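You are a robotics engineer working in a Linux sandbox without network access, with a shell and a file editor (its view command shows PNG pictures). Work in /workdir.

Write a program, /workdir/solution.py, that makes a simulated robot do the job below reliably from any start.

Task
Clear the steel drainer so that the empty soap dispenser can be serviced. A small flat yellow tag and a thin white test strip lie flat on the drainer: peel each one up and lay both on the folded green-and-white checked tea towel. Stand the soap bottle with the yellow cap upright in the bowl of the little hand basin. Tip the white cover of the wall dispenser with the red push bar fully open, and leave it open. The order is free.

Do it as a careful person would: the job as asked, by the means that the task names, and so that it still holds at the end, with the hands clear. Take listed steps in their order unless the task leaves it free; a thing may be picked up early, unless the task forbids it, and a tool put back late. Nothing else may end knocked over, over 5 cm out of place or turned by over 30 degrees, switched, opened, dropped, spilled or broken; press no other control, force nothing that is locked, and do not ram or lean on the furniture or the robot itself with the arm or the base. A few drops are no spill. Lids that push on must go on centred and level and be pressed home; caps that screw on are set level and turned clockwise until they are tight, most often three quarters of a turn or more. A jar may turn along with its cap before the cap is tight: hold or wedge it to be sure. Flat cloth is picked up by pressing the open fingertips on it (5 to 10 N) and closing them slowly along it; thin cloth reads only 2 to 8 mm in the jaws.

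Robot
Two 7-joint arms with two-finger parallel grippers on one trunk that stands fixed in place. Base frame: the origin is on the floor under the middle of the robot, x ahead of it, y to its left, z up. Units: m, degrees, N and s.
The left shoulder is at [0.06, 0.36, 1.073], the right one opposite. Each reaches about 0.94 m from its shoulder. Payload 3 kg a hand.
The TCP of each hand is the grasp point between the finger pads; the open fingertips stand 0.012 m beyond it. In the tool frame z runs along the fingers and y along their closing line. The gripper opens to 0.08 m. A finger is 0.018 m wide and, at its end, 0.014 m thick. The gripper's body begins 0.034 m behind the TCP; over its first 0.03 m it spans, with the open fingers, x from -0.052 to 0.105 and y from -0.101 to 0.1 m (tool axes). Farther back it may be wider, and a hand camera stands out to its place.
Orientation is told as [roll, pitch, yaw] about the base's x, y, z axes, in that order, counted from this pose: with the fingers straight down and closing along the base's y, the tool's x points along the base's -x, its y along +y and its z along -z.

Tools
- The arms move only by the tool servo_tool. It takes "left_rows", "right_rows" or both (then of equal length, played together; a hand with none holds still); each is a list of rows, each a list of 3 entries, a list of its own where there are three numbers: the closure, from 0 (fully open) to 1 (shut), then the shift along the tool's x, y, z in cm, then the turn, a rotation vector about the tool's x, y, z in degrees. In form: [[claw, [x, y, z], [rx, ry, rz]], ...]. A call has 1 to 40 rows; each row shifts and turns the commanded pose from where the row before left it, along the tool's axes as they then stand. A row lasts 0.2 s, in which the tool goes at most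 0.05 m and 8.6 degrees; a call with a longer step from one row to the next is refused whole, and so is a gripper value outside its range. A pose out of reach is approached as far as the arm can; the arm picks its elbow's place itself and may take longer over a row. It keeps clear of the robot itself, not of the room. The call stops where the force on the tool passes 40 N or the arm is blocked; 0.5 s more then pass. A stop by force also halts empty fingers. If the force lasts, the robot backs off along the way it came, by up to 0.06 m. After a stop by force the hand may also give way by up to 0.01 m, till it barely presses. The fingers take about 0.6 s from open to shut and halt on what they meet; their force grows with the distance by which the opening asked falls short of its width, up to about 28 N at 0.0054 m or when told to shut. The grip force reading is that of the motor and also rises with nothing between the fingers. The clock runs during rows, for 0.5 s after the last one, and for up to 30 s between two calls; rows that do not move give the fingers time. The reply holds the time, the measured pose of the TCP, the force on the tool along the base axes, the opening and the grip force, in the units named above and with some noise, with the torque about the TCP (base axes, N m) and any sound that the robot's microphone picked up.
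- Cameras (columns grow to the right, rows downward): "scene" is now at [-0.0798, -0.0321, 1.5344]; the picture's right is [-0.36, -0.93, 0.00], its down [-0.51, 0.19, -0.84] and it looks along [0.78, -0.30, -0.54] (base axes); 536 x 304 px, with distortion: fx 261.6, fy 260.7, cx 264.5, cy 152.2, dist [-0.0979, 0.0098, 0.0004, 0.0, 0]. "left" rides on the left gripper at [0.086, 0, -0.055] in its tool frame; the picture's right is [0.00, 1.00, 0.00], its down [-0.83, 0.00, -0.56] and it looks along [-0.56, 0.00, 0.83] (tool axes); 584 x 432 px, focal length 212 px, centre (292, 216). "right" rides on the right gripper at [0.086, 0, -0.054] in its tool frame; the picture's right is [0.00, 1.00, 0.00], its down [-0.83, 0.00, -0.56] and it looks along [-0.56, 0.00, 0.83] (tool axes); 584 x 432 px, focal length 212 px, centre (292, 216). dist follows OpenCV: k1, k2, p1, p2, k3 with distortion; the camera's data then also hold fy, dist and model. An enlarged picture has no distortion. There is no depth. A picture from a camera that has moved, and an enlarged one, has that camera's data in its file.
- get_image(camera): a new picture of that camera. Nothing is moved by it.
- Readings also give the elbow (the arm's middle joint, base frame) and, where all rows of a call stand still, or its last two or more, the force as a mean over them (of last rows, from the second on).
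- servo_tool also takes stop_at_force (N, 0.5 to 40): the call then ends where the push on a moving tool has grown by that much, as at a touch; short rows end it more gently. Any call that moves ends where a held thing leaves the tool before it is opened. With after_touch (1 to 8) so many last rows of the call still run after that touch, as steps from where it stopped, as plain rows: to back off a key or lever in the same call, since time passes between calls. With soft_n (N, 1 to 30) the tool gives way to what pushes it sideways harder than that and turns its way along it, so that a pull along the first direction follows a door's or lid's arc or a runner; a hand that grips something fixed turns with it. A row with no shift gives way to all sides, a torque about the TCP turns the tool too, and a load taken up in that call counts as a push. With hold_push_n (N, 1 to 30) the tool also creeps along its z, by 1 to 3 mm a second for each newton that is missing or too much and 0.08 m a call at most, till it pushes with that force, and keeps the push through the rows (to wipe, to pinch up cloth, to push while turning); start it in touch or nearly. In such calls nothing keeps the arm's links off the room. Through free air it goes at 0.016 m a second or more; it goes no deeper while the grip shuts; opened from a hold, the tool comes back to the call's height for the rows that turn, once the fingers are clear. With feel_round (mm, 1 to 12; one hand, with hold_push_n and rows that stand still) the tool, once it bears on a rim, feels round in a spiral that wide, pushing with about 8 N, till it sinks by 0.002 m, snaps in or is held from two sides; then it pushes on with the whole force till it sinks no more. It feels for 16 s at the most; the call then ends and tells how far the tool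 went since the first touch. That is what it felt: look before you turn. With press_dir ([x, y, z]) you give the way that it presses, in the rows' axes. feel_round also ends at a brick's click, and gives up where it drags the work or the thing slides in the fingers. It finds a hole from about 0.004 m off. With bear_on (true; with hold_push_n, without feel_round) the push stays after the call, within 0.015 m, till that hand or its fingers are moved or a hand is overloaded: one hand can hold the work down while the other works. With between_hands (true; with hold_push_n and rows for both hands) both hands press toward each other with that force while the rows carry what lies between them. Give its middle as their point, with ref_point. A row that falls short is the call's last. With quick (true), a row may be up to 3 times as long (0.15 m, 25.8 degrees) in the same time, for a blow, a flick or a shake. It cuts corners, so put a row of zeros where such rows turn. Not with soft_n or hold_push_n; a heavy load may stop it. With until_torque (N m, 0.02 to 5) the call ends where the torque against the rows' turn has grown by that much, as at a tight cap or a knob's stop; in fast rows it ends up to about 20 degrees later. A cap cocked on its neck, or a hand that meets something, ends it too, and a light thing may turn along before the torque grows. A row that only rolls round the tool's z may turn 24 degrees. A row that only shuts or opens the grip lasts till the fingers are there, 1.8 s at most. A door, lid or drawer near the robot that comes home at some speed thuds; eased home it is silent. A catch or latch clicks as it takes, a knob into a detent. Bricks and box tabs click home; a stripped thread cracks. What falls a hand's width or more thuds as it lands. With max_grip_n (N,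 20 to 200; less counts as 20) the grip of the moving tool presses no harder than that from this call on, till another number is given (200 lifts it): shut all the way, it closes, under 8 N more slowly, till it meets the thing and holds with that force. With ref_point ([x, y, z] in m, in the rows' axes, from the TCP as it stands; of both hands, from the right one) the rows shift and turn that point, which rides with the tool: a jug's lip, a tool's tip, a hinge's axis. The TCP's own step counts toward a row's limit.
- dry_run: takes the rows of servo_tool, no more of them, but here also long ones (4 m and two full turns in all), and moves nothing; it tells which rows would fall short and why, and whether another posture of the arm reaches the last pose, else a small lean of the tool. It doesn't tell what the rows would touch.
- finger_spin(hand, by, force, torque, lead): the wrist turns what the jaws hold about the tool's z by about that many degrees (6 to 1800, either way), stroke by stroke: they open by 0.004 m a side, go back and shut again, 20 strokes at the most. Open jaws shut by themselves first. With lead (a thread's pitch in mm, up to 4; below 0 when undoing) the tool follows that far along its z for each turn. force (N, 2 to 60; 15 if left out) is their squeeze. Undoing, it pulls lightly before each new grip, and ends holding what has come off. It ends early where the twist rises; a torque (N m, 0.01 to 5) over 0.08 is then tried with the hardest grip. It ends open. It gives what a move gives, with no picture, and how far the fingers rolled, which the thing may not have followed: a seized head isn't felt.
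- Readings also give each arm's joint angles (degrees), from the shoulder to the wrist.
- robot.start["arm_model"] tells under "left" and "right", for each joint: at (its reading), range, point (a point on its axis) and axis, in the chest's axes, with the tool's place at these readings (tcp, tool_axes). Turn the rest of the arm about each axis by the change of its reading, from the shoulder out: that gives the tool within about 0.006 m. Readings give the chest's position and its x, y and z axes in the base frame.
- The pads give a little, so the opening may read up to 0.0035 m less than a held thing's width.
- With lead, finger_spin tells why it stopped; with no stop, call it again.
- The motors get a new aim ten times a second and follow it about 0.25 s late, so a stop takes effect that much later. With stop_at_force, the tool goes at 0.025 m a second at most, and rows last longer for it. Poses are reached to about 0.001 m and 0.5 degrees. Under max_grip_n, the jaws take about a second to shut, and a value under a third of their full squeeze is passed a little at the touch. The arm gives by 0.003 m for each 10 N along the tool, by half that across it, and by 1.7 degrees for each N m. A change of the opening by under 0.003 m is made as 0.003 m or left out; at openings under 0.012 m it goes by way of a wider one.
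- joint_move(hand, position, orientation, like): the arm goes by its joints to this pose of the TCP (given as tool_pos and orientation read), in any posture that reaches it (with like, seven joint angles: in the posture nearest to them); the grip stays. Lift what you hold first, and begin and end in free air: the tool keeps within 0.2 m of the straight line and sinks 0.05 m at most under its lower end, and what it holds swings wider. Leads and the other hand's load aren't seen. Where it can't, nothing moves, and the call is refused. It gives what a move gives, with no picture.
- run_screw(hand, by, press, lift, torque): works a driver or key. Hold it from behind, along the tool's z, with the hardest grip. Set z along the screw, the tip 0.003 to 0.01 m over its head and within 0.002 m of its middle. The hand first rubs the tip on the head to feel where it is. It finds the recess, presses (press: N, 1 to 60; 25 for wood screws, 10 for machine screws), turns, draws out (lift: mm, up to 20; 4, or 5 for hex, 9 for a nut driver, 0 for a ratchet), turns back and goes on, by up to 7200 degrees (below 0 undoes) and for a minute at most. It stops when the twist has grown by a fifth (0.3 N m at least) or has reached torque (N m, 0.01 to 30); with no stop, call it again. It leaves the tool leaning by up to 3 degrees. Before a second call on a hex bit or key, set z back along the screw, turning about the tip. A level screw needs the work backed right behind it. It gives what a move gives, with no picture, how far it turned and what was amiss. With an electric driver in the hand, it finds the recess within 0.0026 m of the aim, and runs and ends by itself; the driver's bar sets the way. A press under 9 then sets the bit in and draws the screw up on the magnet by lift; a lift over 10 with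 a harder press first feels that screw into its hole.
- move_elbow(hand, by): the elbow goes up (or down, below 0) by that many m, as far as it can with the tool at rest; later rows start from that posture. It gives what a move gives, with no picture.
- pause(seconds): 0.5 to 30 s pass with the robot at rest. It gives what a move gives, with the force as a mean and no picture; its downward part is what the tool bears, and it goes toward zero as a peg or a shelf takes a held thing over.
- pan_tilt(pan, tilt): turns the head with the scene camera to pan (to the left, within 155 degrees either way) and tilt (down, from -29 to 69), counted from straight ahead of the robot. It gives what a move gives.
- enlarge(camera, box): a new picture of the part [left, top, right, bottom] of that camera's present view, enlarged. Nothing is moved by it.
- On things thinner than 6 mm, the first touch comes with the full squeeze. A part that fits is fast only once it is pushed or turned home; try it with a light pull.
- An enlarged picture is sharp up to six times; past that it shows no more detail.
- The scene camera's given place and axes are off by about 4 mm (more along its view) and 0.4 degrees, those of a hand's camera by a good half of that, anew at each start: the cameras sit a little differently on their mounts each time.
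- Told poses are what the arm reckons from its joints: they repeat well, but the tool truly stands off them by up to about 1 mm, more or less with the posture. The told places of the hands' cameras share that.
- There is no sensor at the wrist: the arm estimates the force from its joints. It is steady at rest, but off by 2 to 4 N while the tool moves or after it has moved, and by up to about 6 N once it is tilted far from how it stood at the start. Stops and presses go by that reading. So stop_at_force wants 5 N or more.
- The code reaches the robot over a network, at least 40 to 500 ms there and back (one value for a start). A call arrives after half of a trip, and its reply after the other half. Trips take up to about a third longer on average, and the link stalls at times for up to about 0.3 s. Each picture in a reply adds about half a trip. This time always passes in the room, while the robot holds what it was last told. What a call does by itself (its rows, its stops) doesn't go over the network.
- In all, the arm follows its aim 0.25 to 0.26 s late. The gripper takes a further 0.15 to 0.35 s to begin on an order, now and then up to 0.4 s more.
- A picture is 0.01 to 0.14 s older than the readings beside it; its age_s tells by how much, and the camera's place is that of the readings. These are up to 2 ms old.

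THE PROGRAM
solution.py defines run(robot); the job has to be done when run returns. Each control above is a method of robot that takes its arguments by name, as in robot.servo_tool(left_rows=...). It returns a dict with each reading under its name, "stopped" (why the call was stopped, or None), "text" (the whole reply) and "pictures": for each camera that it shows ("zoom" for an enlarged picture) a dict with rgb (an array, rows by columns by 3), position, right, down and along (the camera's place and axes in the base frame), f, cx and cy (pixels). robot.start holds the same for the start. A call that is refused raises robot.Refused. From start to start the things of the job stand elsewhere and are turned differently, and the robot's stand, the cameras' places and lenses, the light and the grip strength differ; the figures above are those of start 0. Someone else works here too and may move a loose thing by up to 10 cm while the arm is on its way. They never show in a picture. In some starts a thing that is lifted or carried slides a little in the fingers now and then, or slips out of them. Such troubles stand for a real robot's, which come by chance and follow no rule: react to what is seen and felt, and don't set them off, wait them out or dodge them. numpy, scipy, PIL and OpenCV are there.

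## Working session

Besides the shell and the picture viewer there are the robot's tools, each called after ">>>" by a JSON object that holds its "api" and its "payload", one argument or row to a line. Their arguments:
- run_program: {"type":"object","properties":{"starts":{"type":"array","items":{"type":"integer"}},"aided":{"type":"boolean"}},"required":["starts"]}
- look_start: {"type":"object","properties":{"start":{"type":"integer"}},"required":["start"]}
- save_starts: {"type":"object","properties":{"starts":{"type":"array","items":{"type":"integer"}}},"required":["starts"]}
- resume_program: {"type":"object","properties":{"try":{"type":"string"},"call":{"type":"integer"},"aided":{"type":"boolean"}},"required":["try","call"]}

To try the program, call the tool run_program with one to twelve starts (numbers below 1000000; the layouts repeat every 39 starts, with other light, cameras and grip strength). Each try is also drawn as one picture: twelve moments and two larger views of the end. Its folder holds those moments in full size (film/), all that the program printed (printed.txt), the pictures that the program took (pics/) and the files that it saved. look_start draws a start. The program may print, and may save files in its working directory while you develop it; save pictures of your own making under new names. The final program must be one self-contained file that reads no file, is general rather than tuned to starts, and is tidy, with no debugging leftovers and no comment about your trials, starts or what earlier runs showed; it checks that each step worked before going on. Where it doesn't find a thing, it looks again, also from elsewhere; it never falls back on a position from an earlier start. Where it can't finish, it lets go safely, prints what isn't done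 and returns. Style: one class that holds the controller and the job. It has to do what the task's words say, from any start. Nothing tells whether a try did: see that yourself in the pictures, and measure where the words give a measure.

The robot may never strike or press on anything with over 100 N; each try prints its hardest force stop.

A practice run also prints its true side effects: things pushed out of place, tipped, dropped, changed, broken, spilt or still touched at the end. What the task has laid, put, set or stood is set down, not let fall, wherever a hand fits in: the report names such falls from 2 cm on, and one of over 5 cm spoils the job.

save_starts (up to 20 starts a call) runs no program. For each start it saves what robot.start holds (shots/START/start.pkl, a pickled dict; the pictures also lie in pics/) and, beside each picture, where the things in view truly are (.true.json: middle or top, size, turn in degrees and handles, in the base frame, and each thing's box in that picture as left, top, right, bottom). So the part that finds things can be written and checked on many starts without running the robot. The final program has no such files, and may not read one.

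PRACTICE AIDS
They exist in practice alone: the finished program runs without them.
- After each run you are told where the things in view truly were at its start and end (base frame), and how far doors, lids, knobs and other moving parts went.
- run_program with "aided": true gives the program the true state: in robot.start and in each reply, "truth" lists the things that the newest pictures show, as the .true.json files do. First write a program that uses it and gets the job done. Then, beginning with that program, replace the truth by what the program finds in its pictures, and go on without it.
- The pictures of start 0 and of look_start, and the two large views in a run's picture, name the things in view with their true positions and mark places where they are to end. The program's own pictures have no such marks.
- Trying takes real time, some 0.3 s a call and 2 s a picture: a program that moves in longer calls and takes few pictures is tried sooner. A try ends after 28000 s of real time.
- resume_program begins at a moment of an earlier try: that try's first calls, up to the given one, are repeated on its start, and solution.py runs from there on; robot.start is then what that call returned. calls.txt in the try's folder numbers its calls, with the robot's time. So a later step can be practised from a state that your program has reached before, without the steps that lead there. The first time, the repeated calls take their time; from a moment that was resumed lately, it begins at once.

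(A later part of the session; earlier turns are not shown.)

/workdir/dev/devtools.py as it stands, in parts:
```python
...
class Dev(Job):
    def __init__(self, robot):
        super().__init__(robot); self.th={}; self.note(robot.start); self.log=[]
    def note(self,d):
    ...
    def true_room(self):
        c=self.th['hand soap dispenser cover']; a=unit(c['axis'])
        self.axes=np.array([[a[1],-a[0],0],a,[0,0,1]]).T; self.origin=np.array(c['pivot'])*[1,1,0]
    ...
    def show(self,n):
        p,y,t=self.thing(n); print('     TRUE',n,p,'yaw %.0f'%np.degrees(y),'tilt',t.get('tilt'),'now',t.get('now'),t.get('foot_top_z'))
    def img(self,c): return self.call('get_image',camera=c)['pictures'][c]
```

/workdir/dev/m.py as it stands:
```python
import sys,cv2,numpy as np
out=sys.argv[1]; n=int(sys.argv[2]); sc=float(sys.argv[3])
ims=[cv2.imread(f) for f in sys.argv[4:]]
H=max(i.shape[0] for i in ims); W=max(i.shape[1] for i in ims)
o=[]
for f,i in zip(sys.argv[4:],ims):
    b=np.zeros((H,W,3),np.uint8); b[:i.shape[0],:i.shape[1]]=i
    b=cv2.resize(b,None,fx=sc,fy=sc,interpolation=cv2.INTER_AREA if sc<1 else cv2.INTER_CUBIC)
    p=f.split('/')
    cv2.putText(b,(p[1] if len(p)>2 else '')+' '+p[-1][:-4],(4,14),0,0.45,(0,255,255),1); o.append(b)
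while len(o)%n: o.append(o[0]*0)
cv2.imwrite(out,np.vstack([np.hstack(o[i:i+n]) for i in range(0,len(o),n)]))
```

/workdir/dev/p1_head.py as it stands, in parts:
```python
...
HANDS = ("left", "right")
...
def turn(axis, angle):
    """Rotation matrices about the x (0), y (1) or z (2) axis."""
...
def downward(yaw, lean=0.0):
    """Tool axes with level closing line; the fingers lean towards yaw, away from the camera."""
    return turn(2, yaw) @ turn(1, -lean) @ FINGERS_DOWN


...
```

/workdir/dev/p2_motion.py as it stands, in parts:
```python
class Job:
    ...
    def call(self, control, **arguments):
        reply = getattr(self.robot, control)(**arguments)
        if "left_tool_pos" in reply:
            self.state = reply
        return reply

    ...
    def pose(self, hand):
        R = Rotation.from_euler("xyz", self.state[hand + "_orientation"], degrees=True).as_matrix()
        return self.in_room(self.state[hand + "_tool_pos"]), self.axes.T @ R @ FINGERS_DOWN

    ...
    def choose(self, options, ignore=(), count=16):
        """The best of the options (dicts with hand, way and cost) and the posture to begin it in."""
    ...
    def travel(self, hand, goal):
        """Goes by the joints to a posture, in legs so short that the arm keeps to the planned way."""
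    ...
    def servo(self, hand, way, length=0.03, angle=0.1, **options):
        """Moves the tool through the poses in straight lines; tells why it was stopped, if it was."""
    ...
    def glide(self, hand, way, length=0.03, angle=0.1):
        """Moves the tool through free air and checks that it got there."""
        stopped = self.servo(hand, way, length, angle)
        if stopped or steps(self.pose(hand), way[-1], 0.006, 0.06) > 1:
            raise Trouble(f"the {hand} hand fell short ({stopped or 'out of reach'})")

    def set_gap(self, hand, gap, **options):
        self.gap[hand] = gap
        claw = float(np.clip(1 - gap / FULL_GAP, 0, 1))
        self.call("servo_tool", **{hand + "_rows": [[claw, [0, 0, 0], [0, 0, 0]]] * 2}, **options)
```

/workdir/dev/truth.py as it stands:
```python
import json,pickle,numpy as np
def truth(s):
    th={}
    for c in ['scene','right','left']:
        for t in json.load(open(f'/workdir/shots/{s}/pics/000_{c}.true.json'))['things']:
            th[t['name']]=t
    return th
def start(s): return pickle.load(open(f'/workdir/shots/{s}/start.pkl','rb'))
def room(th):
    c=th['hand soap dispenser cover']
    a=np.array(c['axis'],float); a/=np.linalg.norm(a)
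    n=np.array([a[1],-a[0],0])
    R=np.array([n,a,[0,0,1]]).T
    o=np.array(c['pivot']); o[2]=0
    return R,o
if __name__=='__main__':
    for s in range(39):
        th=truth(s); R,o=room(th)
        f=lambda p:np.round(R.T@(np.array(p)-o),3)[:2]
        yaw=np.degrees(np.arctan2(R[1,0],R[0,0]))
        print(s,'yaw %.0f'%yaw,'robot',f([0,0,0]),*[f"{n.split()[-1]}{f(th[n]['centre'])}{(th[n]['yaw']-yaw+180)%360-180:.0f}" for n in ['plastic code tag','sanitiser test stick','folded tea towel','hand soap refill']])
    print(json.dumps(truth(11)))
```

```bash
cd /workdir; cat runs/015_start7/printed.txt | tail -50; ls runs/015_start7/pics; cd dev; python truth.py | tail -41
```

```text
  t3.7 joint r [-0.5567 -0.0297  1.5125] q [33, -13, 2, 64, -22, 129, 26] F [0.  0.4 0.4] g 0.0 27.3 clr 0.104 dq 1
  t5.3 joint r [-0.5088 -0.1307  1.5308] q [36, -15, -5, 72, -47, 122, 13] F [ 0.9 -1.2 -0.3] g 0.0 27.0 clr 0.110 dq 2
  t6.9 joint r [-0.4859 -0.2164  1.5702] q [39, -17, -11, 79, -72, 116, 0] F [0.7 0.2 0.4] g 0.0 27.2 clr 0.152 dq 4
  t8.8 joint r [-0.3851 -0.2635  1.5335] q [34, -14, -18, 92, -85, 95, -14] F [ 1.5 -0.1  1.2] g 0.0 27.2 clr 0.106 dq 2
  t10.4 joint r [-0.3033 -0.3033  1.4455] q [29, -12, -24, 105, -98, 73, -28] F [ 0.7 -0.8  1. ] g 0.0 27.1 clr 0.084 dq 5
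  t11.8 joint r [-0.2109 -0.1427  1.3219] q [30, -1, -19, 111, -115, 61, -31] F [ 1.3 -1.1  1.1] g 0.0 27.3 clr 0.078 dq 5
solution.py:358: UserWarning: Gimbal lock detected. Setting third angle to zero since it is not possible to uniquely determine all angles.
  if all(self.leg(hand, q) for q in stops):
  t13.2 joint r [-0.1998 -0.0001  1.1293] q [37, 10, -19, 117, -132, 47, -34] F [0.6 0.4 0.7] g 0.0 26.9 clr 0.085 dq 2
  t15.8 servo r [-0.0884 -0.0001  1.1304] q [30, 29, -19, 91, -127, 36, -36] F [0.5 0.5 0.7] g 0.0 27.5 clr 0.006
  t19.1 servo r [-0.0884  0.0004  1.1439] q [30, 28, -19, 91, -128, 35, -37] F [ 0.5 -0.2 -1.7] g 0.0 27.1 clr -0.000 stopped in row 10 (right hand): the force on the tool change..
  t20.1 servo r [-0.0914  0.      1.1447] q [30, 27, -19, 92, -127, 36, -38] F [ 2.3 -0.3 -2.6] g 0.0 27.2 clr 0.001
1
     TRUE soap dispenser cover [-0.059  0.     1.306] yaw 0 tilt None now 0.6 None
     TRUE soap push [-0.098  0.     1.181] yaw 0 tilt None now -0.0 None
  t21.6 servo r [-0.0967  0.0001  1.1472] q [30, 26, -19, 93, -127, 36, -38] F [ 1.   0.1 -3.3] g 0.0 26.7 clr 0.006
2
     TRUE soap dispenser cover [-0.061  0.     1.308] yaw 0 tilt None now 1.9 None
     TRUE soap push [-0.103  0.     1.183] yaw 0 tilt None now -0.0 None
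  t23.1 servo r [-0.1051  0.      1.1514] q [31, 24, -19, 95, -128, 37, -38] F [ 0.5  1.  -1.3] g 0.0 27.5 clr 0.014
4
     TRUE soap dispenser cover [-0.065  0.     1.31 ] yaw 0 tilt None now 3.9 None
     TRUE soap push [-0.111  0.     1.187] yaw 0 tilt None now -0.0 None
  t24.7 servo r [-0.1133 -0.0005  1.155 ] q [31, 23, -19, 97, -127, 36, -38] F [ 1.3  0.6 -0.6] g 0.0 26.9 clr 0.022
6
     TRUE soap dispenser cover [-0.067  0.     1.312] yaw 0 tilt None now 5.5 None
     TRUE soap push [-0.116  0.     1.19 ] yaw 0 tilt None now -0.0 None
  t26.4 servo r [-0.1294 -0.0002  1.1626] q [32, 19, -19, 100, -128, 37, -38] F [ 0.5 -0.7 -0.4] g 0.0 26.9 clr 0.039
10
     TRUE soap dispenser cover [-0.072  0.     1.316] yaw 0 tilt None now 9.0 None
     TRUE soap push [-0.129  0.     1.198] yaw 0 tilt None now -0.0 None
  t28.3 servo r [-0.1486  0.0002  1.1745] q [33, 16, -19, 104, -128, 39, -39] F [ 0.9 -0.5 -2. ] g 0.0 27.4 clr 0.056
15
     TRUE soap dispenser cover [-0.079  0.     1.323] yaw 0 tilt None now 13.9 None
     TRUE soap push [-0.146  0.     1.21 ] yaw 0 tilt None now -0.0 None
  t30.2 servo r [-0.1671  0.0005  1.1884] q [34, 12, -19, 108, -127, 40, -41] F [-1.7 -0.5 -3.8] g 0.0 26.9 clr 0.073
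20
     TRUE soap dispenser cover [-0.085  0.     1.33 ] yaw 0 tilt None now 19.1 None
     TRUE soap push [-0.162  0.     1.223] yaw 0 tilt None now 0.0001 None
  t32.6 servo r [-0.1985 -0.0005  1.2218] q [35, 4, -18, 113, -126, 40, -45] F [ 1.1 -0.2  0.7] g 0.0 27.1 clr 0.104
30
     TRUE soap dispenser cover [-0.096  0.     1.346] yaw 0 tilt None now 29.4 None
     TRUE soap push [-0.191  0.     1.255] yaw 0 tilt None now -0.0 None
  t34.9 servo r [-0.2243 -0.0001  1.2574] q [35, -2, -17, 116, -122, 40, -51] F [ 2.   0.6 -0.4] g 0.0 27.0 clr 0.129
40
     TRUE soap dispenser cover [-0.103  0.     1.363] yaw 0 tilt None now 39.1 None
     TRUE soap push [-0.212  0.     1.289] yaw 0 tilt None now -0.0 None
  t39.2 servo r [-0.3448  0.0005  1.217 ] q [39, -20, -13, 140, -123, 52, -50] F [ 0.9 -0.7  1.6] g 0.0 27.5 clr 0.183
     TRUE soap dispenser cover [-0.1    0.     1.354] yaw 0 tilt None now 34.0 None
     TRUE soap push [-0.201  0.     1.271] yaw 0 tilt None now -0.0 None
000_left.json
000_left.png
000_right.json
000_right.png
000_scene.json
000_scene.png
012_right.json
012_right.png
015_right.json
015_right.png
018_right.json
018_right.png
021_right.json
021_right.png
023_right.json
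023_right.png
025_right.json
025_right.png
027_right.json
027_right.png
030_right.json
030_right.png
032_right.json
032_right.png
035_right.json
035_right.png
037_right.json
037_right.png
041_right.json
041_right.png
0 yaw -45 robot [-0.938 -0.092] tag[-0.561  0.457]-33 stick[-0.576  0.631]-179 towel[-0.38   0.424]-17 refill[-0.19   0.361]-13
1 yaw -45 robot [-0.937  0.209] tag[-0.624  0.273]159 stick[-0.598  0.617]145 towel[-0.206  0.602]-157 refill[-0.443  0.216]-4
2 yaw 45 robot [-1.087 -0.042] tag[-0.501  0.338]-169 stick[-0.445  0.424]179 towel[-0.145  0.525]-137 refill[-0.359  0.296]-13
3 yaw -45 robot [-0.987  0.058] tag[-0.311  0.332]-88 stick[-0.486  0.549]-6 towel[-0.422  0.697]-41 refill[-0.301  0.436]-61
4 yaw -45 robot [-0.937  0.008] tag[-0.623  0.477]74 stick[-0.519  0.31 ]77 towel[-0.185  0.46 ]-57 refill[-0.297  0.296]27
5 yaw -45 robot [-1.137  0.008] tag[-0.587  0.232]132 stick[-0.592  0.559]-89 towel[-0.28   0.516]36 refill[-0.221  0.233]89
6 yaw -45 robot [-0.937 -0.192] tag[-0.342  0.327]135 stick[-0.622  0.378]87 towel[-0.545  0.663]131 refill[-0.478  0.315]79
7 yaw -0 robot [-0.937  0.208] tag[-0.333  0.286]51 stick[-0.571  0.343]179 towel[-0.189  0.443]-62 refill[-0.421  0.478]149
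8 yaw -45 robot [-0.887  0.058] tag[-0.476  0.339]-34 stick[-0.591  0.423]-102 towel[-0.22   0.385]-79 refill[-0.307  0.226]-93
9 yaw -0 robot [-0.937 -0.092] tag[-0.404  0.218]153 stick[-0.54   0.281]116 towel[-0.308  0.687]-139 refill[-0.403  0.486]22
10 yaw -0 robot [-0.937  0.308] tag[-0.616  0.306]-65 stick[-0.535  0.364]-108 towel[-0.423  0.685]124 refill[-0.288  0.33 ]-7
11 yaw -0 robot [-0.887  0.058] tag[-0.507  0.335]140 stick[-0.618  0.398]-57 towel[-0.563  0.589]122 refill[-0.273  0.345]8
12 yaw -0 robot [-0.987  0.158] tag[-0.327  0.237]-9 stick[-0.54   0.435]109 towel[-0.473  0.696]-33 refill[-0.395  0.361]29
13 yaw -0 robot [-0.937  0.208] tag[-0.578  0.246]55 stick[-0.591  0.518]179 towel[-0.265  0.53 ]-2 refill[-0.33   0.342]35
14 yaw -45 robot [-0.937 -0.192] tag[-0.356  0.409]-173 stick[-0.45   0.325]143 towel[-0.496  0.631]105 refill[-0.198  0.328]-166
15 yaw -45 robot [-0.937  0.108] tag[-0.474  0.224]-12 stick[-0.581  0.26 ]135 towel[-0.274  0.601]-148 refill[-0.564  0.434]123
16 yaw -45 robot [-0.887  0.058] tag[-0.585  0.234]-170 stick[-0.62   0.527]-92 towel[-0.278  0.535]-112 refill[-0.467  0.433]-49
17 yaw 45 robot [-1.137  0.008] tag[-0.549  0.516]-51 stick[-0.616  0.374]106 towel[-0.208  0.571]46 refill[-0.384  0.329]-172
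18 yaw -0 robot [-0.887 -0.142] tag[-0.435  0.388]-2 stick[-0.584  0.389]-56 towel[-0.266  0.665]173 refill[-0.207  0.282]72
19 yaw -45 robot [-0.887  0.058] tag[-0.566  0.301]178 stick[-0.631  0.584]-116 towel[-0.207  0.353]-58 refill[-0.529  0.421]-75
20 yaw -0 robot [-0.937  0.208] tag[-0.558  0.243]-30 stick[-0.568  0.521]-110 towel[-0.162  0.559]12 refill[-0.351  0.41 ]23
21 yaw -0 robot [-0.937  0.408] tag[-0.613  0.511]108 stick[-0.515  0.399]155 towel[-0.444  0.671]-171 refill[-0.183  0.348]-40
22 yaw -0 robot [-0.937  0.108] tag[-0.621  0.293]-142 stick[-0.602  0.412]-38 towel[-0.174  0.595]108 refill[-0.457  0.267]-68
23 yaw -0 robot [-0.937  0.008] tag[-0.473  0.276]-173 stick[-0.39   0.315]-98 towel[-0.177  0.604]9 refill[-0.318  0.211]-2
24 yaw -0 robot [-0.937  0.308] tag[-0.59   0.256]38 stick[-0.615  0.58 ]-96 towel[-0.173  0.565]-35 refill[-0.332  0.265]-60
25 yaw -0 robot [-0.937  0.408] tag[-0.39   0.218]-45 stick[-0.538  0.216]164 towel[-0.236  0.602]-155 refill[-0.436  0.368]163
26 yaw -0 robot [-0.987  0.158] tag[-0.503  0.252]70 stick[-0.538  0.647]87 towel[-0.191  0.548]133 refill[-0.22   0.319]-131
27 yaw -45 robot [-0.987 -0.042] tag[-0.639  0.225]-113 stick[-0.621  0.354]-116 towel[-0.49   0.544]-102 refill[-0.175  0.291]9
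28 yaw -0 robot [-0.937  0.008] tag[-0.488  0.292]44 stick[-0.602  0.438]109 towel[-0.319  0.681]-145 refill[-0.482  0.436]79
29 yaw -0 robot [-0.887 -0.042] tag[-0.493  0.319]-153 stick[-0.522  0.627]102 towel[-0.261  0.673]44 refill[-0.283  0.321]95
30 yaw -45 robot [-0.937  0.209] tag[-0.618  0.501]112 stick[-0.538  0.627]-123 towel[-0.224  0.558]13 refill[-0.379  0.288]29
31 yaw -45 robot [-0.987 -0.042] tag[-0.636  0.404]-82 stick[-0.583  0.455]81 towel[-0.409  0.508]116 refill[-0.297  0.256]154
32 yaw -45 robot [-0.937  0.209] tag[-0.625  0.382]17 stick[-0.562  0.511]-142 towel[-0.232  0.594]70 refill[-0.403  0.27 ]-69
33 yaw -45 robot [-0.887  0.058] tag[-0.503  0.465]114 stick[-0.581  0.266]111 towel[-0.552  0.681]-19 refill[-0.167  0.287]-45
34 yaw -0 robot [-0.887  0.058] tag[-0.532  0.235]166 stick[-0.542  0.389]136 towel[-0.214  0.696]-134 refill[-0.392  0.273]80
35 yaw -45 robot [-0.937  0.008] tag[-0.633  0.221]49 stick[-0.576  0.523]82 towel[-0.187  0.455]-12 refill[-0.411  0.36 ]78
36 yaw -0 robot [-0.937  0.008] tag[-0.337  0.321]-21 stick[-0.548  0.487]-77 towel[-0.275  0.488]-50 refill[-0.346  0.224]123
37 yaw -45 robot [-0.987  0.058] tag[-0.492  0.232]2 stick[-0.547  0.565]-100 towel[-0.189  0.613]-19 refill[-0.367  0.36 ]153
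38 yaw -45 robot [-0.937  0.209] tag[-0.336  0.329]-37 stick[-0.612  0.371]-83 towel[-0.245  0.692]61 refill[-0.463  0.302]-156
{"plastic code tag": {"name": "plastic code tag", "centre": [0.38, 0.277, 0.913], "size": [0.07, 0.04, 0.002], "yaw": 140.0, "tilt": 0, "foot_top_z": [0.912, 0.914], "box": [303, 136, 328, 162]}, "folded tea towel": {"name": "folded tea towel", "centre": [0.324, 0.531, 0.92], "size": [0.158, 0.164, 0.017], "yaw": 122.0, "tilt": 0, "foot_top_z": [0.911, 0.929], "box": [369, 89, 436, 166]}, "sanitiser test stick": {"name": "sanitiser test stick", "centre": [0.269, 0.34, 0.914], "size": [0.16, 0.01, 0.004], "yaw": -57.0, "tilt": 0, "foot_top_z": [0.912, 0.916], "box": [315, 90, 368, 128]}, "hand soap refill": {"name": "hand soap refill", "centre": [0.614, 0.287, 0.984], "size": [0.081, 0.055, 0.144], "yaw": 8.0, "tilt": 0, "foot_top_z": [0.912, 1.056], "box": [306, 203, 325, 240]}, "hand basin": {"name": "hand basin", "top": [0.718, -0.137, 0.78], "size": [0.24, 0.1], "yaw": -90.0}, "hand soap dispenser cover": {"name": "hand soap dispenser cover", "centre": [0.829, -0.058, 1.306], "handles": [[0.83, -0.122, 1.21]], "moves": "turns", "axis": [0.0, 1.0, 0.0], "pivot": [0.887, -0.058, 1.398], "now": 0.0, "shut_open": [0.0, 85.0], "box": [159, 306, 233, 395]}, "hand sanitiser push bar": {"name": "hand sanitiser push bar", "centre": [0.791, -0.236, 1.18], "handles": [[0.781, -0.236, 1.178]], "moves": "slides", "axis": [1.0, 0.0, 0.0], "now": -0.0, "shut_open": [0.0, 0.012], "box": [132, 296, 159, 315]}, "hand sanitiser dispenser cover": {"name": "hand sanitiser dispenser cover", "centre": [0.829, -0.236, 1.306], "handles": [[0.83, -0.3, 1.21]], "moves": "turns", "axis": [0.0, 1.0, 0.0], "pivot": [0.887, -0.236, 1.398], "now": 0.0, "shut_open": [0.0, 85.0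], "box": [121, 314, 168, 381]}, "hand soap push bar": {"name": "hand soap push bar", "centre": [0.791, -0.058, 1.18], "handles": [[0.781, -0.058, 1.178]], "moves": "slides", "axis": [1.0, 0.0, 0.0], "now": -0.0, "shut_open": [0.0, 0.012], "box": [204, 296, 224, 315]}, "upper linen drawer": {"name": "upper linen drawer", "centre": [0.573, -0.74, 1.074], "handles": [[0.392, -0.74, 1.111]], "moves": "slides", "axis": [-1.0, 0.0, 0.0], "now": 0.0, "shut_open": [0.0, 0.336], "box": [0, 176, 105, 220]}}
```

View /workdir/runs/015_start7/film.png

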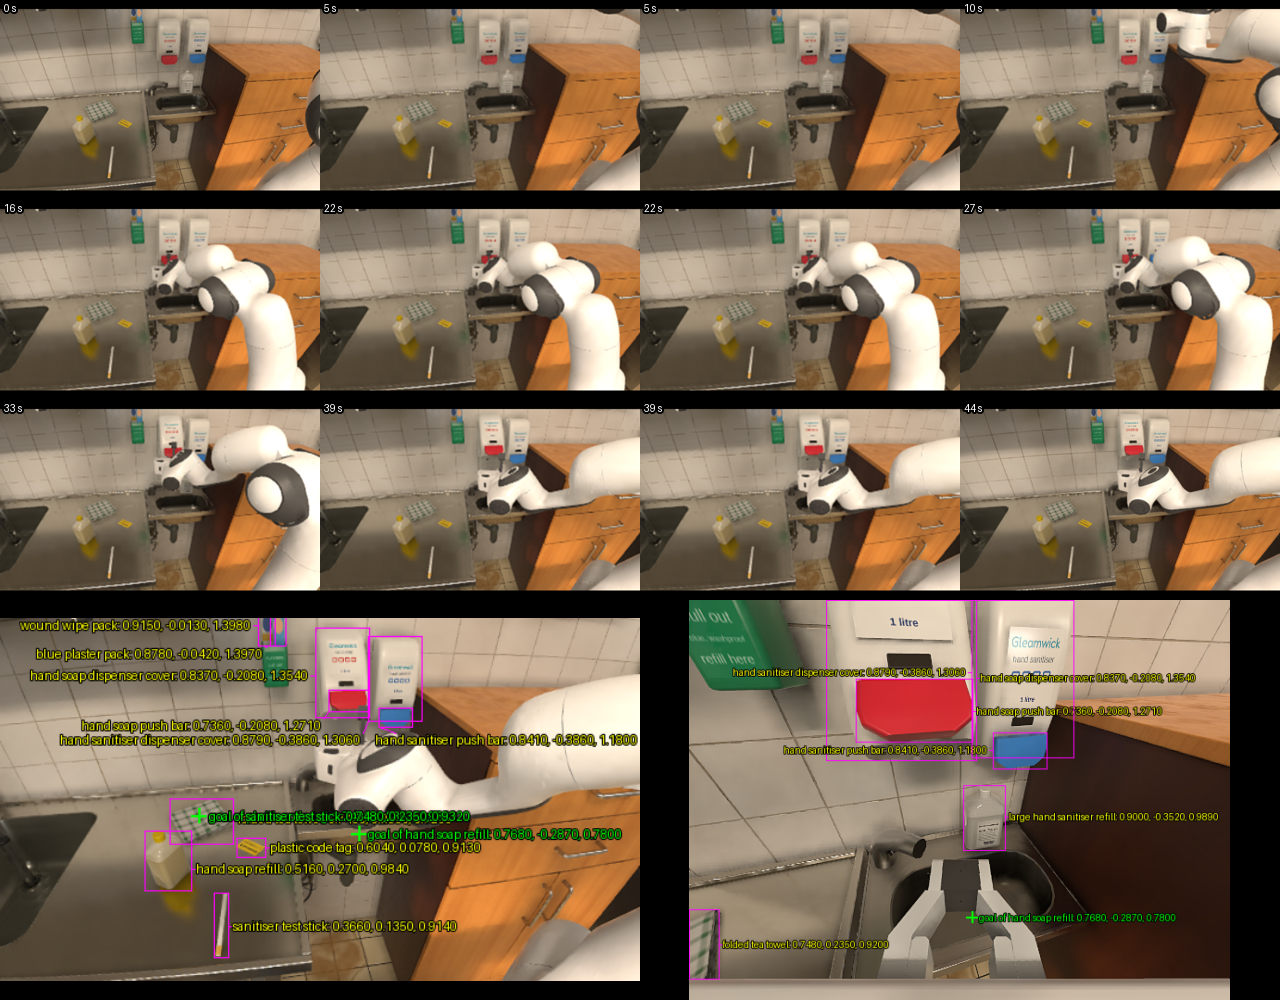

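```bash
cd /workdir; cat dev/p1_head.py dev/p2_motion.py dev/devtools.py > solution.py; cat >> solution.py <<'EOF'

def run(robot):
    j=Dev(robot); j.true_room()
    def at(th,x=-0.088,z=-0.245,deep=0.0):
        a=np.radians(th); return np.array([x*np.cos(a)+z*np.sin(a)+deep,0,1.398+z*np.cos(a)-x*np.sin(a)-0.009])
    opts=[]
    for h in HANDS:
        for az in (0,-15,15,-30,30):
            for pitch in (0,10):
                for roll in (180,160,200):
                    R=downward(np.radians(az),np.radians(90+pitch))@turn(2,np.radians(roll))
                    way=[(np.array([-0.2,0,1.13]),R),(np.array([-0.088,0,1.13]),R)]+[(at(t),R) for t in (0,30,60,85)]
                    opts.append(dict(hand=h,way=way,cost=abs(az)/60+pitch/30+abs(roll-180)/50,tag=(az,pitch,roll)))
    t0=time.time()
    b=j.choose(opts,ignore=['soap dispenser']); print(b['hand'],b['tag'],b['room'],np.degrees(b['play']),np.degrees(b['q']),time.time()-t0)
    h=b['hand']; R=b['way'][0][1]
    j.set_gap(h,0); j.travel(h,b['q'])
    j.glide(h,b['way'][1:2],0.02)
    j.servo(h,[(at(0)+[0,0,0.01],R)],0.002,stop_at_force=5)
    j.servo(h,[(at(th),R) for th in (2,5,10,20,30,40)],0.01)
    for th in [50,60,70,75,80,83,85,87,89]:
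        s=j.servo(h,[(at(th),R)],0.01,stop_at_force=8)
        j.img(h); print(th); j.show('soap dispenser cover'); j.show('soap push')
        if s: break
    p=j.pose(h)[0]
    j.servo(h,[(p+[0,0,-0.01],R)],0.002)
    j.img(h); j.show('soap dispenser cover')
    j.servo(h,[(p+[0,0,-0.04],R)],0.004)
    j.img(h); j.show('soap dispenser cover')
    j.servo(h,[(p+[-0.12,0,-0.08],R)],0.01)
    for k in range(3):
        j.call('pause',seconds=10); j.img(h); j.show('soap dispenser cover'); j.show('soap push')
    j.img('scene')
EOF
```

```text
(no output)
```

>>> {"api": "run_program", "payload": {
  "starts": [7],
  "aided": true
}}

```text
start 7: the program ran to its end; ended at 88 s after 40 calls; force stops 0; side effects: none; picture: runs/016_start7/film.png
truly, at the start (base frame, m): plastic code tag middle [0.604, 0.078, 0.913], turned 51.0 degrees; folded tea towel middle [0.748, 0.235, 0.92], turned -62.0 degrees; sanitiser test stick middle [0.366, 0.135, 0.914], turned 179.0 degrees; hand soap refill middle [0.516, 0.27, 0.984], turned 149.0 degrees; hand basin top [0.768, -0.287, 0.78], turned -90.0 degrees; hand soap dispenser cover middle [0.879, -0.208, 1.306], turned to 0.0 degrees (shut 0.0, open 85.0)
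truly, at the end (base frame, m): plastic code tag middle [0.604, 0.078, 0.913], turned 51.0 degrees; folded tea towel middle [0.748, 0.235, 0.92], turned -62.0 degrees; sanitiser test stick middle [0.366, 0.135, 0.914], turned 179.0 degrees; hand soap refill middle [0.516, 0.27, 0.984], turned 149.0 degrees; hand basin top [0.768, -0.287, 0.78], turned -90.0 degrees; hand soap dispenser cover middle [0.853, -0.208, 1.328], turned to 17.6 degrees (shut 0.0, open 85.0); hand soap push bar middle [0.78, -0.208, 1.219], slid to -0.0 (shut 0.0, open 0.012); blue plaster pack middle [0.878, -0.042, 1.397], turned -90.0 degrees; hand sanitiser dispenser cover middle [0.879, -0.386, 1.306], turned to 0.0 degrees (shut 0.0, open 85.0); hand sanitiser push bar middle [0.841, -0.386, 1.18], slid to -0.0 (shut 0.0, open 0.012); wound wipe pack middle [0.915, -0.013, 1.398], turned -90.0 degrees
truly, parts that move: hand soap dispenser cover turns from 0 (shut) to 85 (open) degrees: 0 at the start, 0 to 85 on the way, 17.6 at the end; hand sanitiser dispenser cover turns from 0 (shut) to 85 (open) degrees: 0 at the start, 0 to 0 on the way, 0 at the end; hand sanitiser push bar slides from 0 (shut) to 12 (open) mm: -0 at the start, -0 to -0 on the way, -0 at the end; hand soap push bar slides from 0 (shut) to 12 (open) mm: -0 at the start, -0 to -0 on the way, -0 at the end
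 [-0.238  0.     1.409] yaw 0 tilt None now -0.0 None
  t36.0 servo r [-0.2597  0.0001  1.4103] q [35, -11, -15, 108, -104, 36, -77] F [ 0.4 -0.4 -0.6] g 0.0 27.1 clr 0.099
75
     TRUE soap dispenser cover [-0.105  0.     1.429] yaw 0 tilt None now 74.0 None
     TRUE soap push [-0.236  0.     1.43 ] yaw 0 tilt None now -0.0 None
  t38.4 servo r [-0.257  -0.0007  1.4339] q [35, -10, -16, 105, -100, 35, -81] F [ 1.  -0.5  1.3] g 0.0 27.3 clr 0.078
80
     TRUE soap dispenser cover [-0.102  0.     1.438] yaw 0 tilt None now 79.2 None
     TRUE soap push [-0.232  0.     1.451] yaw 0 tilt None now -0.0 None
  t40.2 servo r [-0.2536  0.0003  1.4462] q [35, -10, -16, 103, -98, 35, -84] F [0.  0.2 0.5] g 0.0 27.0 clr 0.066
83
     TRUE soap dispenser cover [-0.099  0.     1.443] yaw 0 tilt None now 82.2 None
     TRUE soap push [-0.229  0.     1.463] yaw 0 tilt None now -0.0 None
  t41.9 servo r [-0.2518  0.0001  1.4547] q [35, -9, -16, 102, -96, 34, -85] F [-0.2 -0.1 -0.4] g 0.0 27.6 clr 0.059
85
     TRUE soap dispenser cover [-0.098  0.     1.447] yaw 0 tilt None now 84.2 None
     TRUE soap push [-0.227  0.     1.471] yaw 0 tilt None now -0.0 None
  t43.8 servo r [-0.2508  0.0002  1.4582] q [35, -9, -16, 101, -96, 34, -86] F [ 0.3 -0.5 -1.6] g 0.0 27.4 clr 0.056 stopped in row 1 (right hand): the force on the tool changed..
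87
     TRUE soap dispenser cover [-0.097  0.     1.448] yaw 0 tilt None now 85.0 None
     TRUE soap push [-0.225  0.     1.475] yaw 0 tilt None now -0.0 None
  t46.4 servo r [-0.2522  0.0001  1.4488] q [34, -9, -16, 102, -98, 34, -84] F [-2.9  0.2  0.6] g 0.0 27.3 clr 0.064
     TRUE soap dispenser cover [-0.099  0.     1.445] yaw 0 tilt None now 82.9 None
  t49.3 servo r [-0.2544  0.0004  1.4203] q [34, -10, -15, 106, -102, 35, -79] F [-13.1  -2.5   2. ] g 0.0 27.3 clr 0.088
     TRUE soap dispenser cover [-0.103  0.     1.433] yaw 0 tilt None now 76.3 None
  t53.2 servo r [-0.3646  0.0003  1.3755] q [35, -29, -9, 129, -106, 44, -74] F [ 0.7 -0.5  0.5] g 0.0 26.6 clr 0.166
     TRUE soap dispenser cover [-0.084  0.     1.328] yaw 0 tilt None now 17.6 None
     TRUE soap push [-0.157  0.     1.219] yaw 0 tilt None now -0.0 None
     TRUE soap dispenser cover [-0.084  0.     1.328] yaw 0 tilt None now 17.6 None
     TRUE soap push [-0.157  0.     1.219] yaw 0 tilt None now -0.0 None
     TRUE soap dispenser cover [-0.084  0.     1.328] yaw 0 tilt None now 17.6 None
     TRUE soap push [-0.157  0.     1.219] yaw 0 tilt None now -0.0 None
```

```bash
cd /workdir; cat runs/016_start7/calls.txt | cut -c1-150; ls runs/016_start7/pics; cd dev; python m.py ../view/c1.png 3 0.8 ../runs/016_start7/pics/0{14,18,26,28,30,32}_right.png
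```

```text
1 1.9 s servo_tool
2 3.6 s joint_move
3 5.2 s joint_move
4 6.8 s joint_move
5 8.7 s joint_move
6 10.2 s joint_move
7 12.4 s joint_move
8 13.8 s joint_move
9 16.6 s servo_tool
10 19.6 s servo_tool
11 24.6 s servo_tool
12 27.2 s servo_tool
13 27.6 s get_image
14 30.4 s servo_tool
15 30.7 s get_image
16 33.7 s servo_tool
17 34.0 s get_image
18 36.0 s servo_tool
19 36.3 s get_image
20 38.4 s servo_tool
21 38.7 s get_image
22 40.2 s servo_tool
23 40.5 s get_image
24 41.9 s servo_tool
25 42.2 s get_image
26 43.8 s servo_tool
27 44.2 s get_image
28 46.4 s servo_tool
29 46.7 s get_image
30 49.3 s servo_tool
31 49.6 s get_image
32 53.2 s servo_tool
33 64.1 s pause
34 64.4 s get_image
35 75.4 s pause
36 75.7 s get_image
37 86.7 s pause
38 87.0 s get_image
39 87.5 s get_image
000_left.json
000_left.png
000_right.json
000_right.png
000_scene.json
000_scene.png
018_right.json
018_right.png
021_right.json
021_right.png
023_right.json
023_right.png
026_right.json
026_right.png
028_right.json
028_right.png
030_right.json
030_right.png
033_right.json
033_right.png
035_right.json
035_right.png
037_right.json
037_right.png
040_right.json
040_right.png
044_right.json
044_right.png
047_right.json
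047_right.png
050_right.json
050_right.png
051_scene.json
051_scene.png[ WARN:0@0.007] global loadsave.cpp:275 findDecoder imread_('../runs/016_start7/pics/014_right.png'): can't open/read file: check file path/integrity
[ WARN:0@0.038] global loadsave.cpp:275 findDecoder imread_('../runs/016_start7/pics/032_right.png'): can't open/read file: check file path/integrity
Traceback (most recent call last):
  File "/workdir/dev/m.py", line 4, in <module>
    H=max(i.shape[0] for i in ims); W=max(i.shape[1] for i in ims)
  File "/workdir/dev/m.py", line 4, in <genexpr>
    H=max(i.shape[0] for i in ims); W=max(i.shape[1] for i in ims)
          ^^^^^^^
AttributeError: 'NoneType' object has no attribute 'shape'
```

```bash
cd /workdir/dev; python m.py ../view/c1.png 3 0.8 ../runs/016_start7/pics/0{18,23,33,35,37,40}_right.png
```

```text
(no output)
```

View /workdir/view/c1.png

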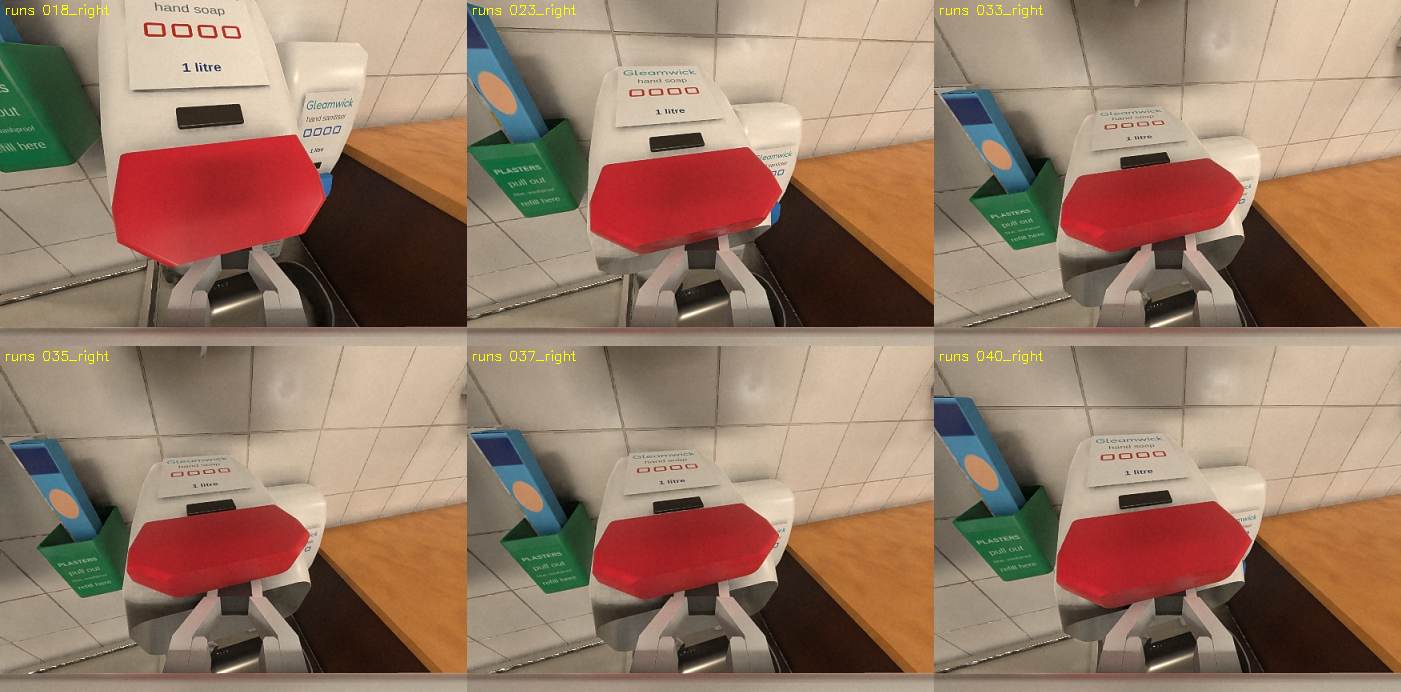

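```bash
cd /workdir; cat dev/p1_head.py dev/p2_motion.py dev/devtools.py > solution.py; cat >> solution.py <<'EOF'

def run(robot):
    j=Dev(robot); h='right'; j.img('scene'); j.img(h); j.true_room(); j.gap[h]=0
    j.call('pause',seconds=0.5)
    p,R=j.pose(h)
    for d in [0.004,0.008,0.012,0.016,0.025,0.05]:
        j.servo(h,[(p+[-d,0,-0.001],R)],0.002)
        j.img(h); j.show('soap dispenser cover')
    j.servo(h,[(p+[-0.15,0,-0.08],R)],0.01)
    for k in range(2):
        j.call('pause',seconds=15); j.img(h); j.show('soap dispenser cover'); j.show('soap push')
    j.img('scene')
EOF
sed -i 's/super().__init__(robot); self.th={}; self.note(robot.start); self.log=\[\]/super().__init__(robot); self.th={}; self.note(robot.start); self.log=[]/' solution.py
```

```text
(no output)
```

>>> {"api": "resume_program", "payload": {
  "try": "runs/016_start7",
  "call": 26,
  "aided": true
}}

```text
start 7: the program ran to its end; ended at 95 s after 21 calls; force stops 0; side effects: none; picture: runs/017_start7/film.png
truly, at the start (base frame, m): plastic code tag middle [0.604, 0.078, 0.913], turned 51.0 degrees; folded tea towel middle [0.748, 0.235, 0.92], turned -62.0 degrees; sanitiser test stick middle [0.366, 0.135, 0.914], turned 179.0 degrees; hand soap refill middle [0.516, 0.27, 0.984], turned 149.0 degrees; hand basin top [0.768, -0.287, 0.78], turned -90.0 degrees; hand soap dispenser cover middle [0.879, -0.208, 1.306], turned to 0.0 degrees (shut 0.0, open 85.0)
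truly, at the end (base frame, m): plastic code tag middle [0.604, 0.078, 0.913], turned 51.0 degrees; folded tea towel middle [0.748, 0.235, 0.92], turned -62.0 degrees; sanitiser test stick middle [0.366, 0.135, 0.914], turned 179.0 degrees; hand soap refill middle [0.516, 0.27, 0.984], turned 149.0 degrees; hand basin top [0.768, -0.287, 0.78], turned -90.0 degrees; hand soap dispenser cover middle [0.84, -0.208, 1.448], turned to 84.9 degrees (shut 0.0, open 85.0); hand soap push bar middle [0.711, -0.208, 1.474], slid to -0.0 (shut 0.0, open 0.012); blue plaster pack middle [0.878, -0.042, 1.397], turned -90.0 degrees; hand sanitiser dispenser cover middle [0.879, -0.386, 1.306], turned to 0.0 degrees (shut 0.0, open 85.0); hand sanitiser push bar middle [0.841, -0.386, 1.18], slid to -0.0 (shut 0.0, open 0.012); wound wipe pack middle [0.915, -0.013, 1.398], turned -90.0 degrees
truly, parts that move: hand soap dispenser cover turns from 0 (shut) to 85 (open) degrees: 0 at the start, 0 to 85 on the way, 84.9 at the end; hand sanitiser dispenser cover turns from 0 (shut) to 85 (open) degrees: 0 at the start, 0 to 0 on the way, 0 at the end; hand sanitiser push bar slides from 0 (shut) to 12 (open) mm: -0 at the start, -0 to -0 on the way, -0 at the end; hand soap push bar slides from 0 (shut) to 12 (open) mm: -0 at the start, -0 to -0 on the way, -0 at the end
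  t45.5 servo r [-0.2552  0.0007  1.4567] q [34, -10, -15, 102, -97, 34, -85] F [ 0.9 -1.2  0.3] g 0.0 27.3 clr 0.060
     TRUE soap dispenser cover [-0.097  0.     1.448] yaw 0 tilt None now 84.9 None
  t47.2 servo r [-0.2581 -0.0003  1.4574] q [34, -10, -15, 102, -97, 35, -85] F [0.9 1.1 0.7] g 0.0 27.3 clr 0.062
     TRUE soap dispenser cover [-0.097  0.     1.448] yaw 0 tilt None now 84.9 None
  t49.2 servo r [-0.2619  0.0004  1.457 ] q [34, -11, -15, 103, -97, 35, -85] F [ 1.3 -0.7  2. ] g 0.0 27.2 clr 0.065
     TRUE soap dispenser cover [-0.097  0.     1.448] yaw 0 tilt None now 84.9 None
  t51.1 servo r [-0.2666  0.      1.4568] q [34, -12, -15, 104, -97, 35, -85] F [0.7 0.6 1.1] g 0.0 27.6 clr 0.069
     TRUE soap dispenser cover [-0.097  0.     1.448] yaw 0 tilt None now 84.9 None
  t53.4 servo r [-0.2757  0.0003  1.457 ] q [34, -13, -14, 106, -97, 37, -85] F [ 0.9 -0.7  0.6] g 0.0 27.0 clr 0.076
     TRUE soap dispenser cover [-0.097  0.     1.448] yaw 0 tilt None now 84.9 None
  t57.4 servo r [-0.2999  0.0003  1.457 ] q [34, -17, -12, 110, -98, 38, -86] F [-0.2  0.2  0.6] g 0.0 27.5 clr 0.097
     TRUE soap dispenser cover [-0.097  0.     1.448] yaw 0 tilt None now 84.9 None
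  t61.3 servo r [-0.4012 -0.0006  1.3776] q [34, -35, -6, 134, -103, 46, -77] F [ 0.3 -0.4 -0.1] g 0.0 27.5 clr 0.171
     TRUE soap dispenser cover [-0.097  0.     1.448] yaw 0 tilt None now 84.9 None
     TRUE soap push [-0.226  0.     1.474] yaw 0 tilt None now -0.0 None
     TRUE soap dispenser cover [-0.097  0.     1.448] yaw 0 tilt None now 84.9 None
     TRUE soap push [-0.226  0.     1.474] yaw 0 tilt None now -0.0 None
```

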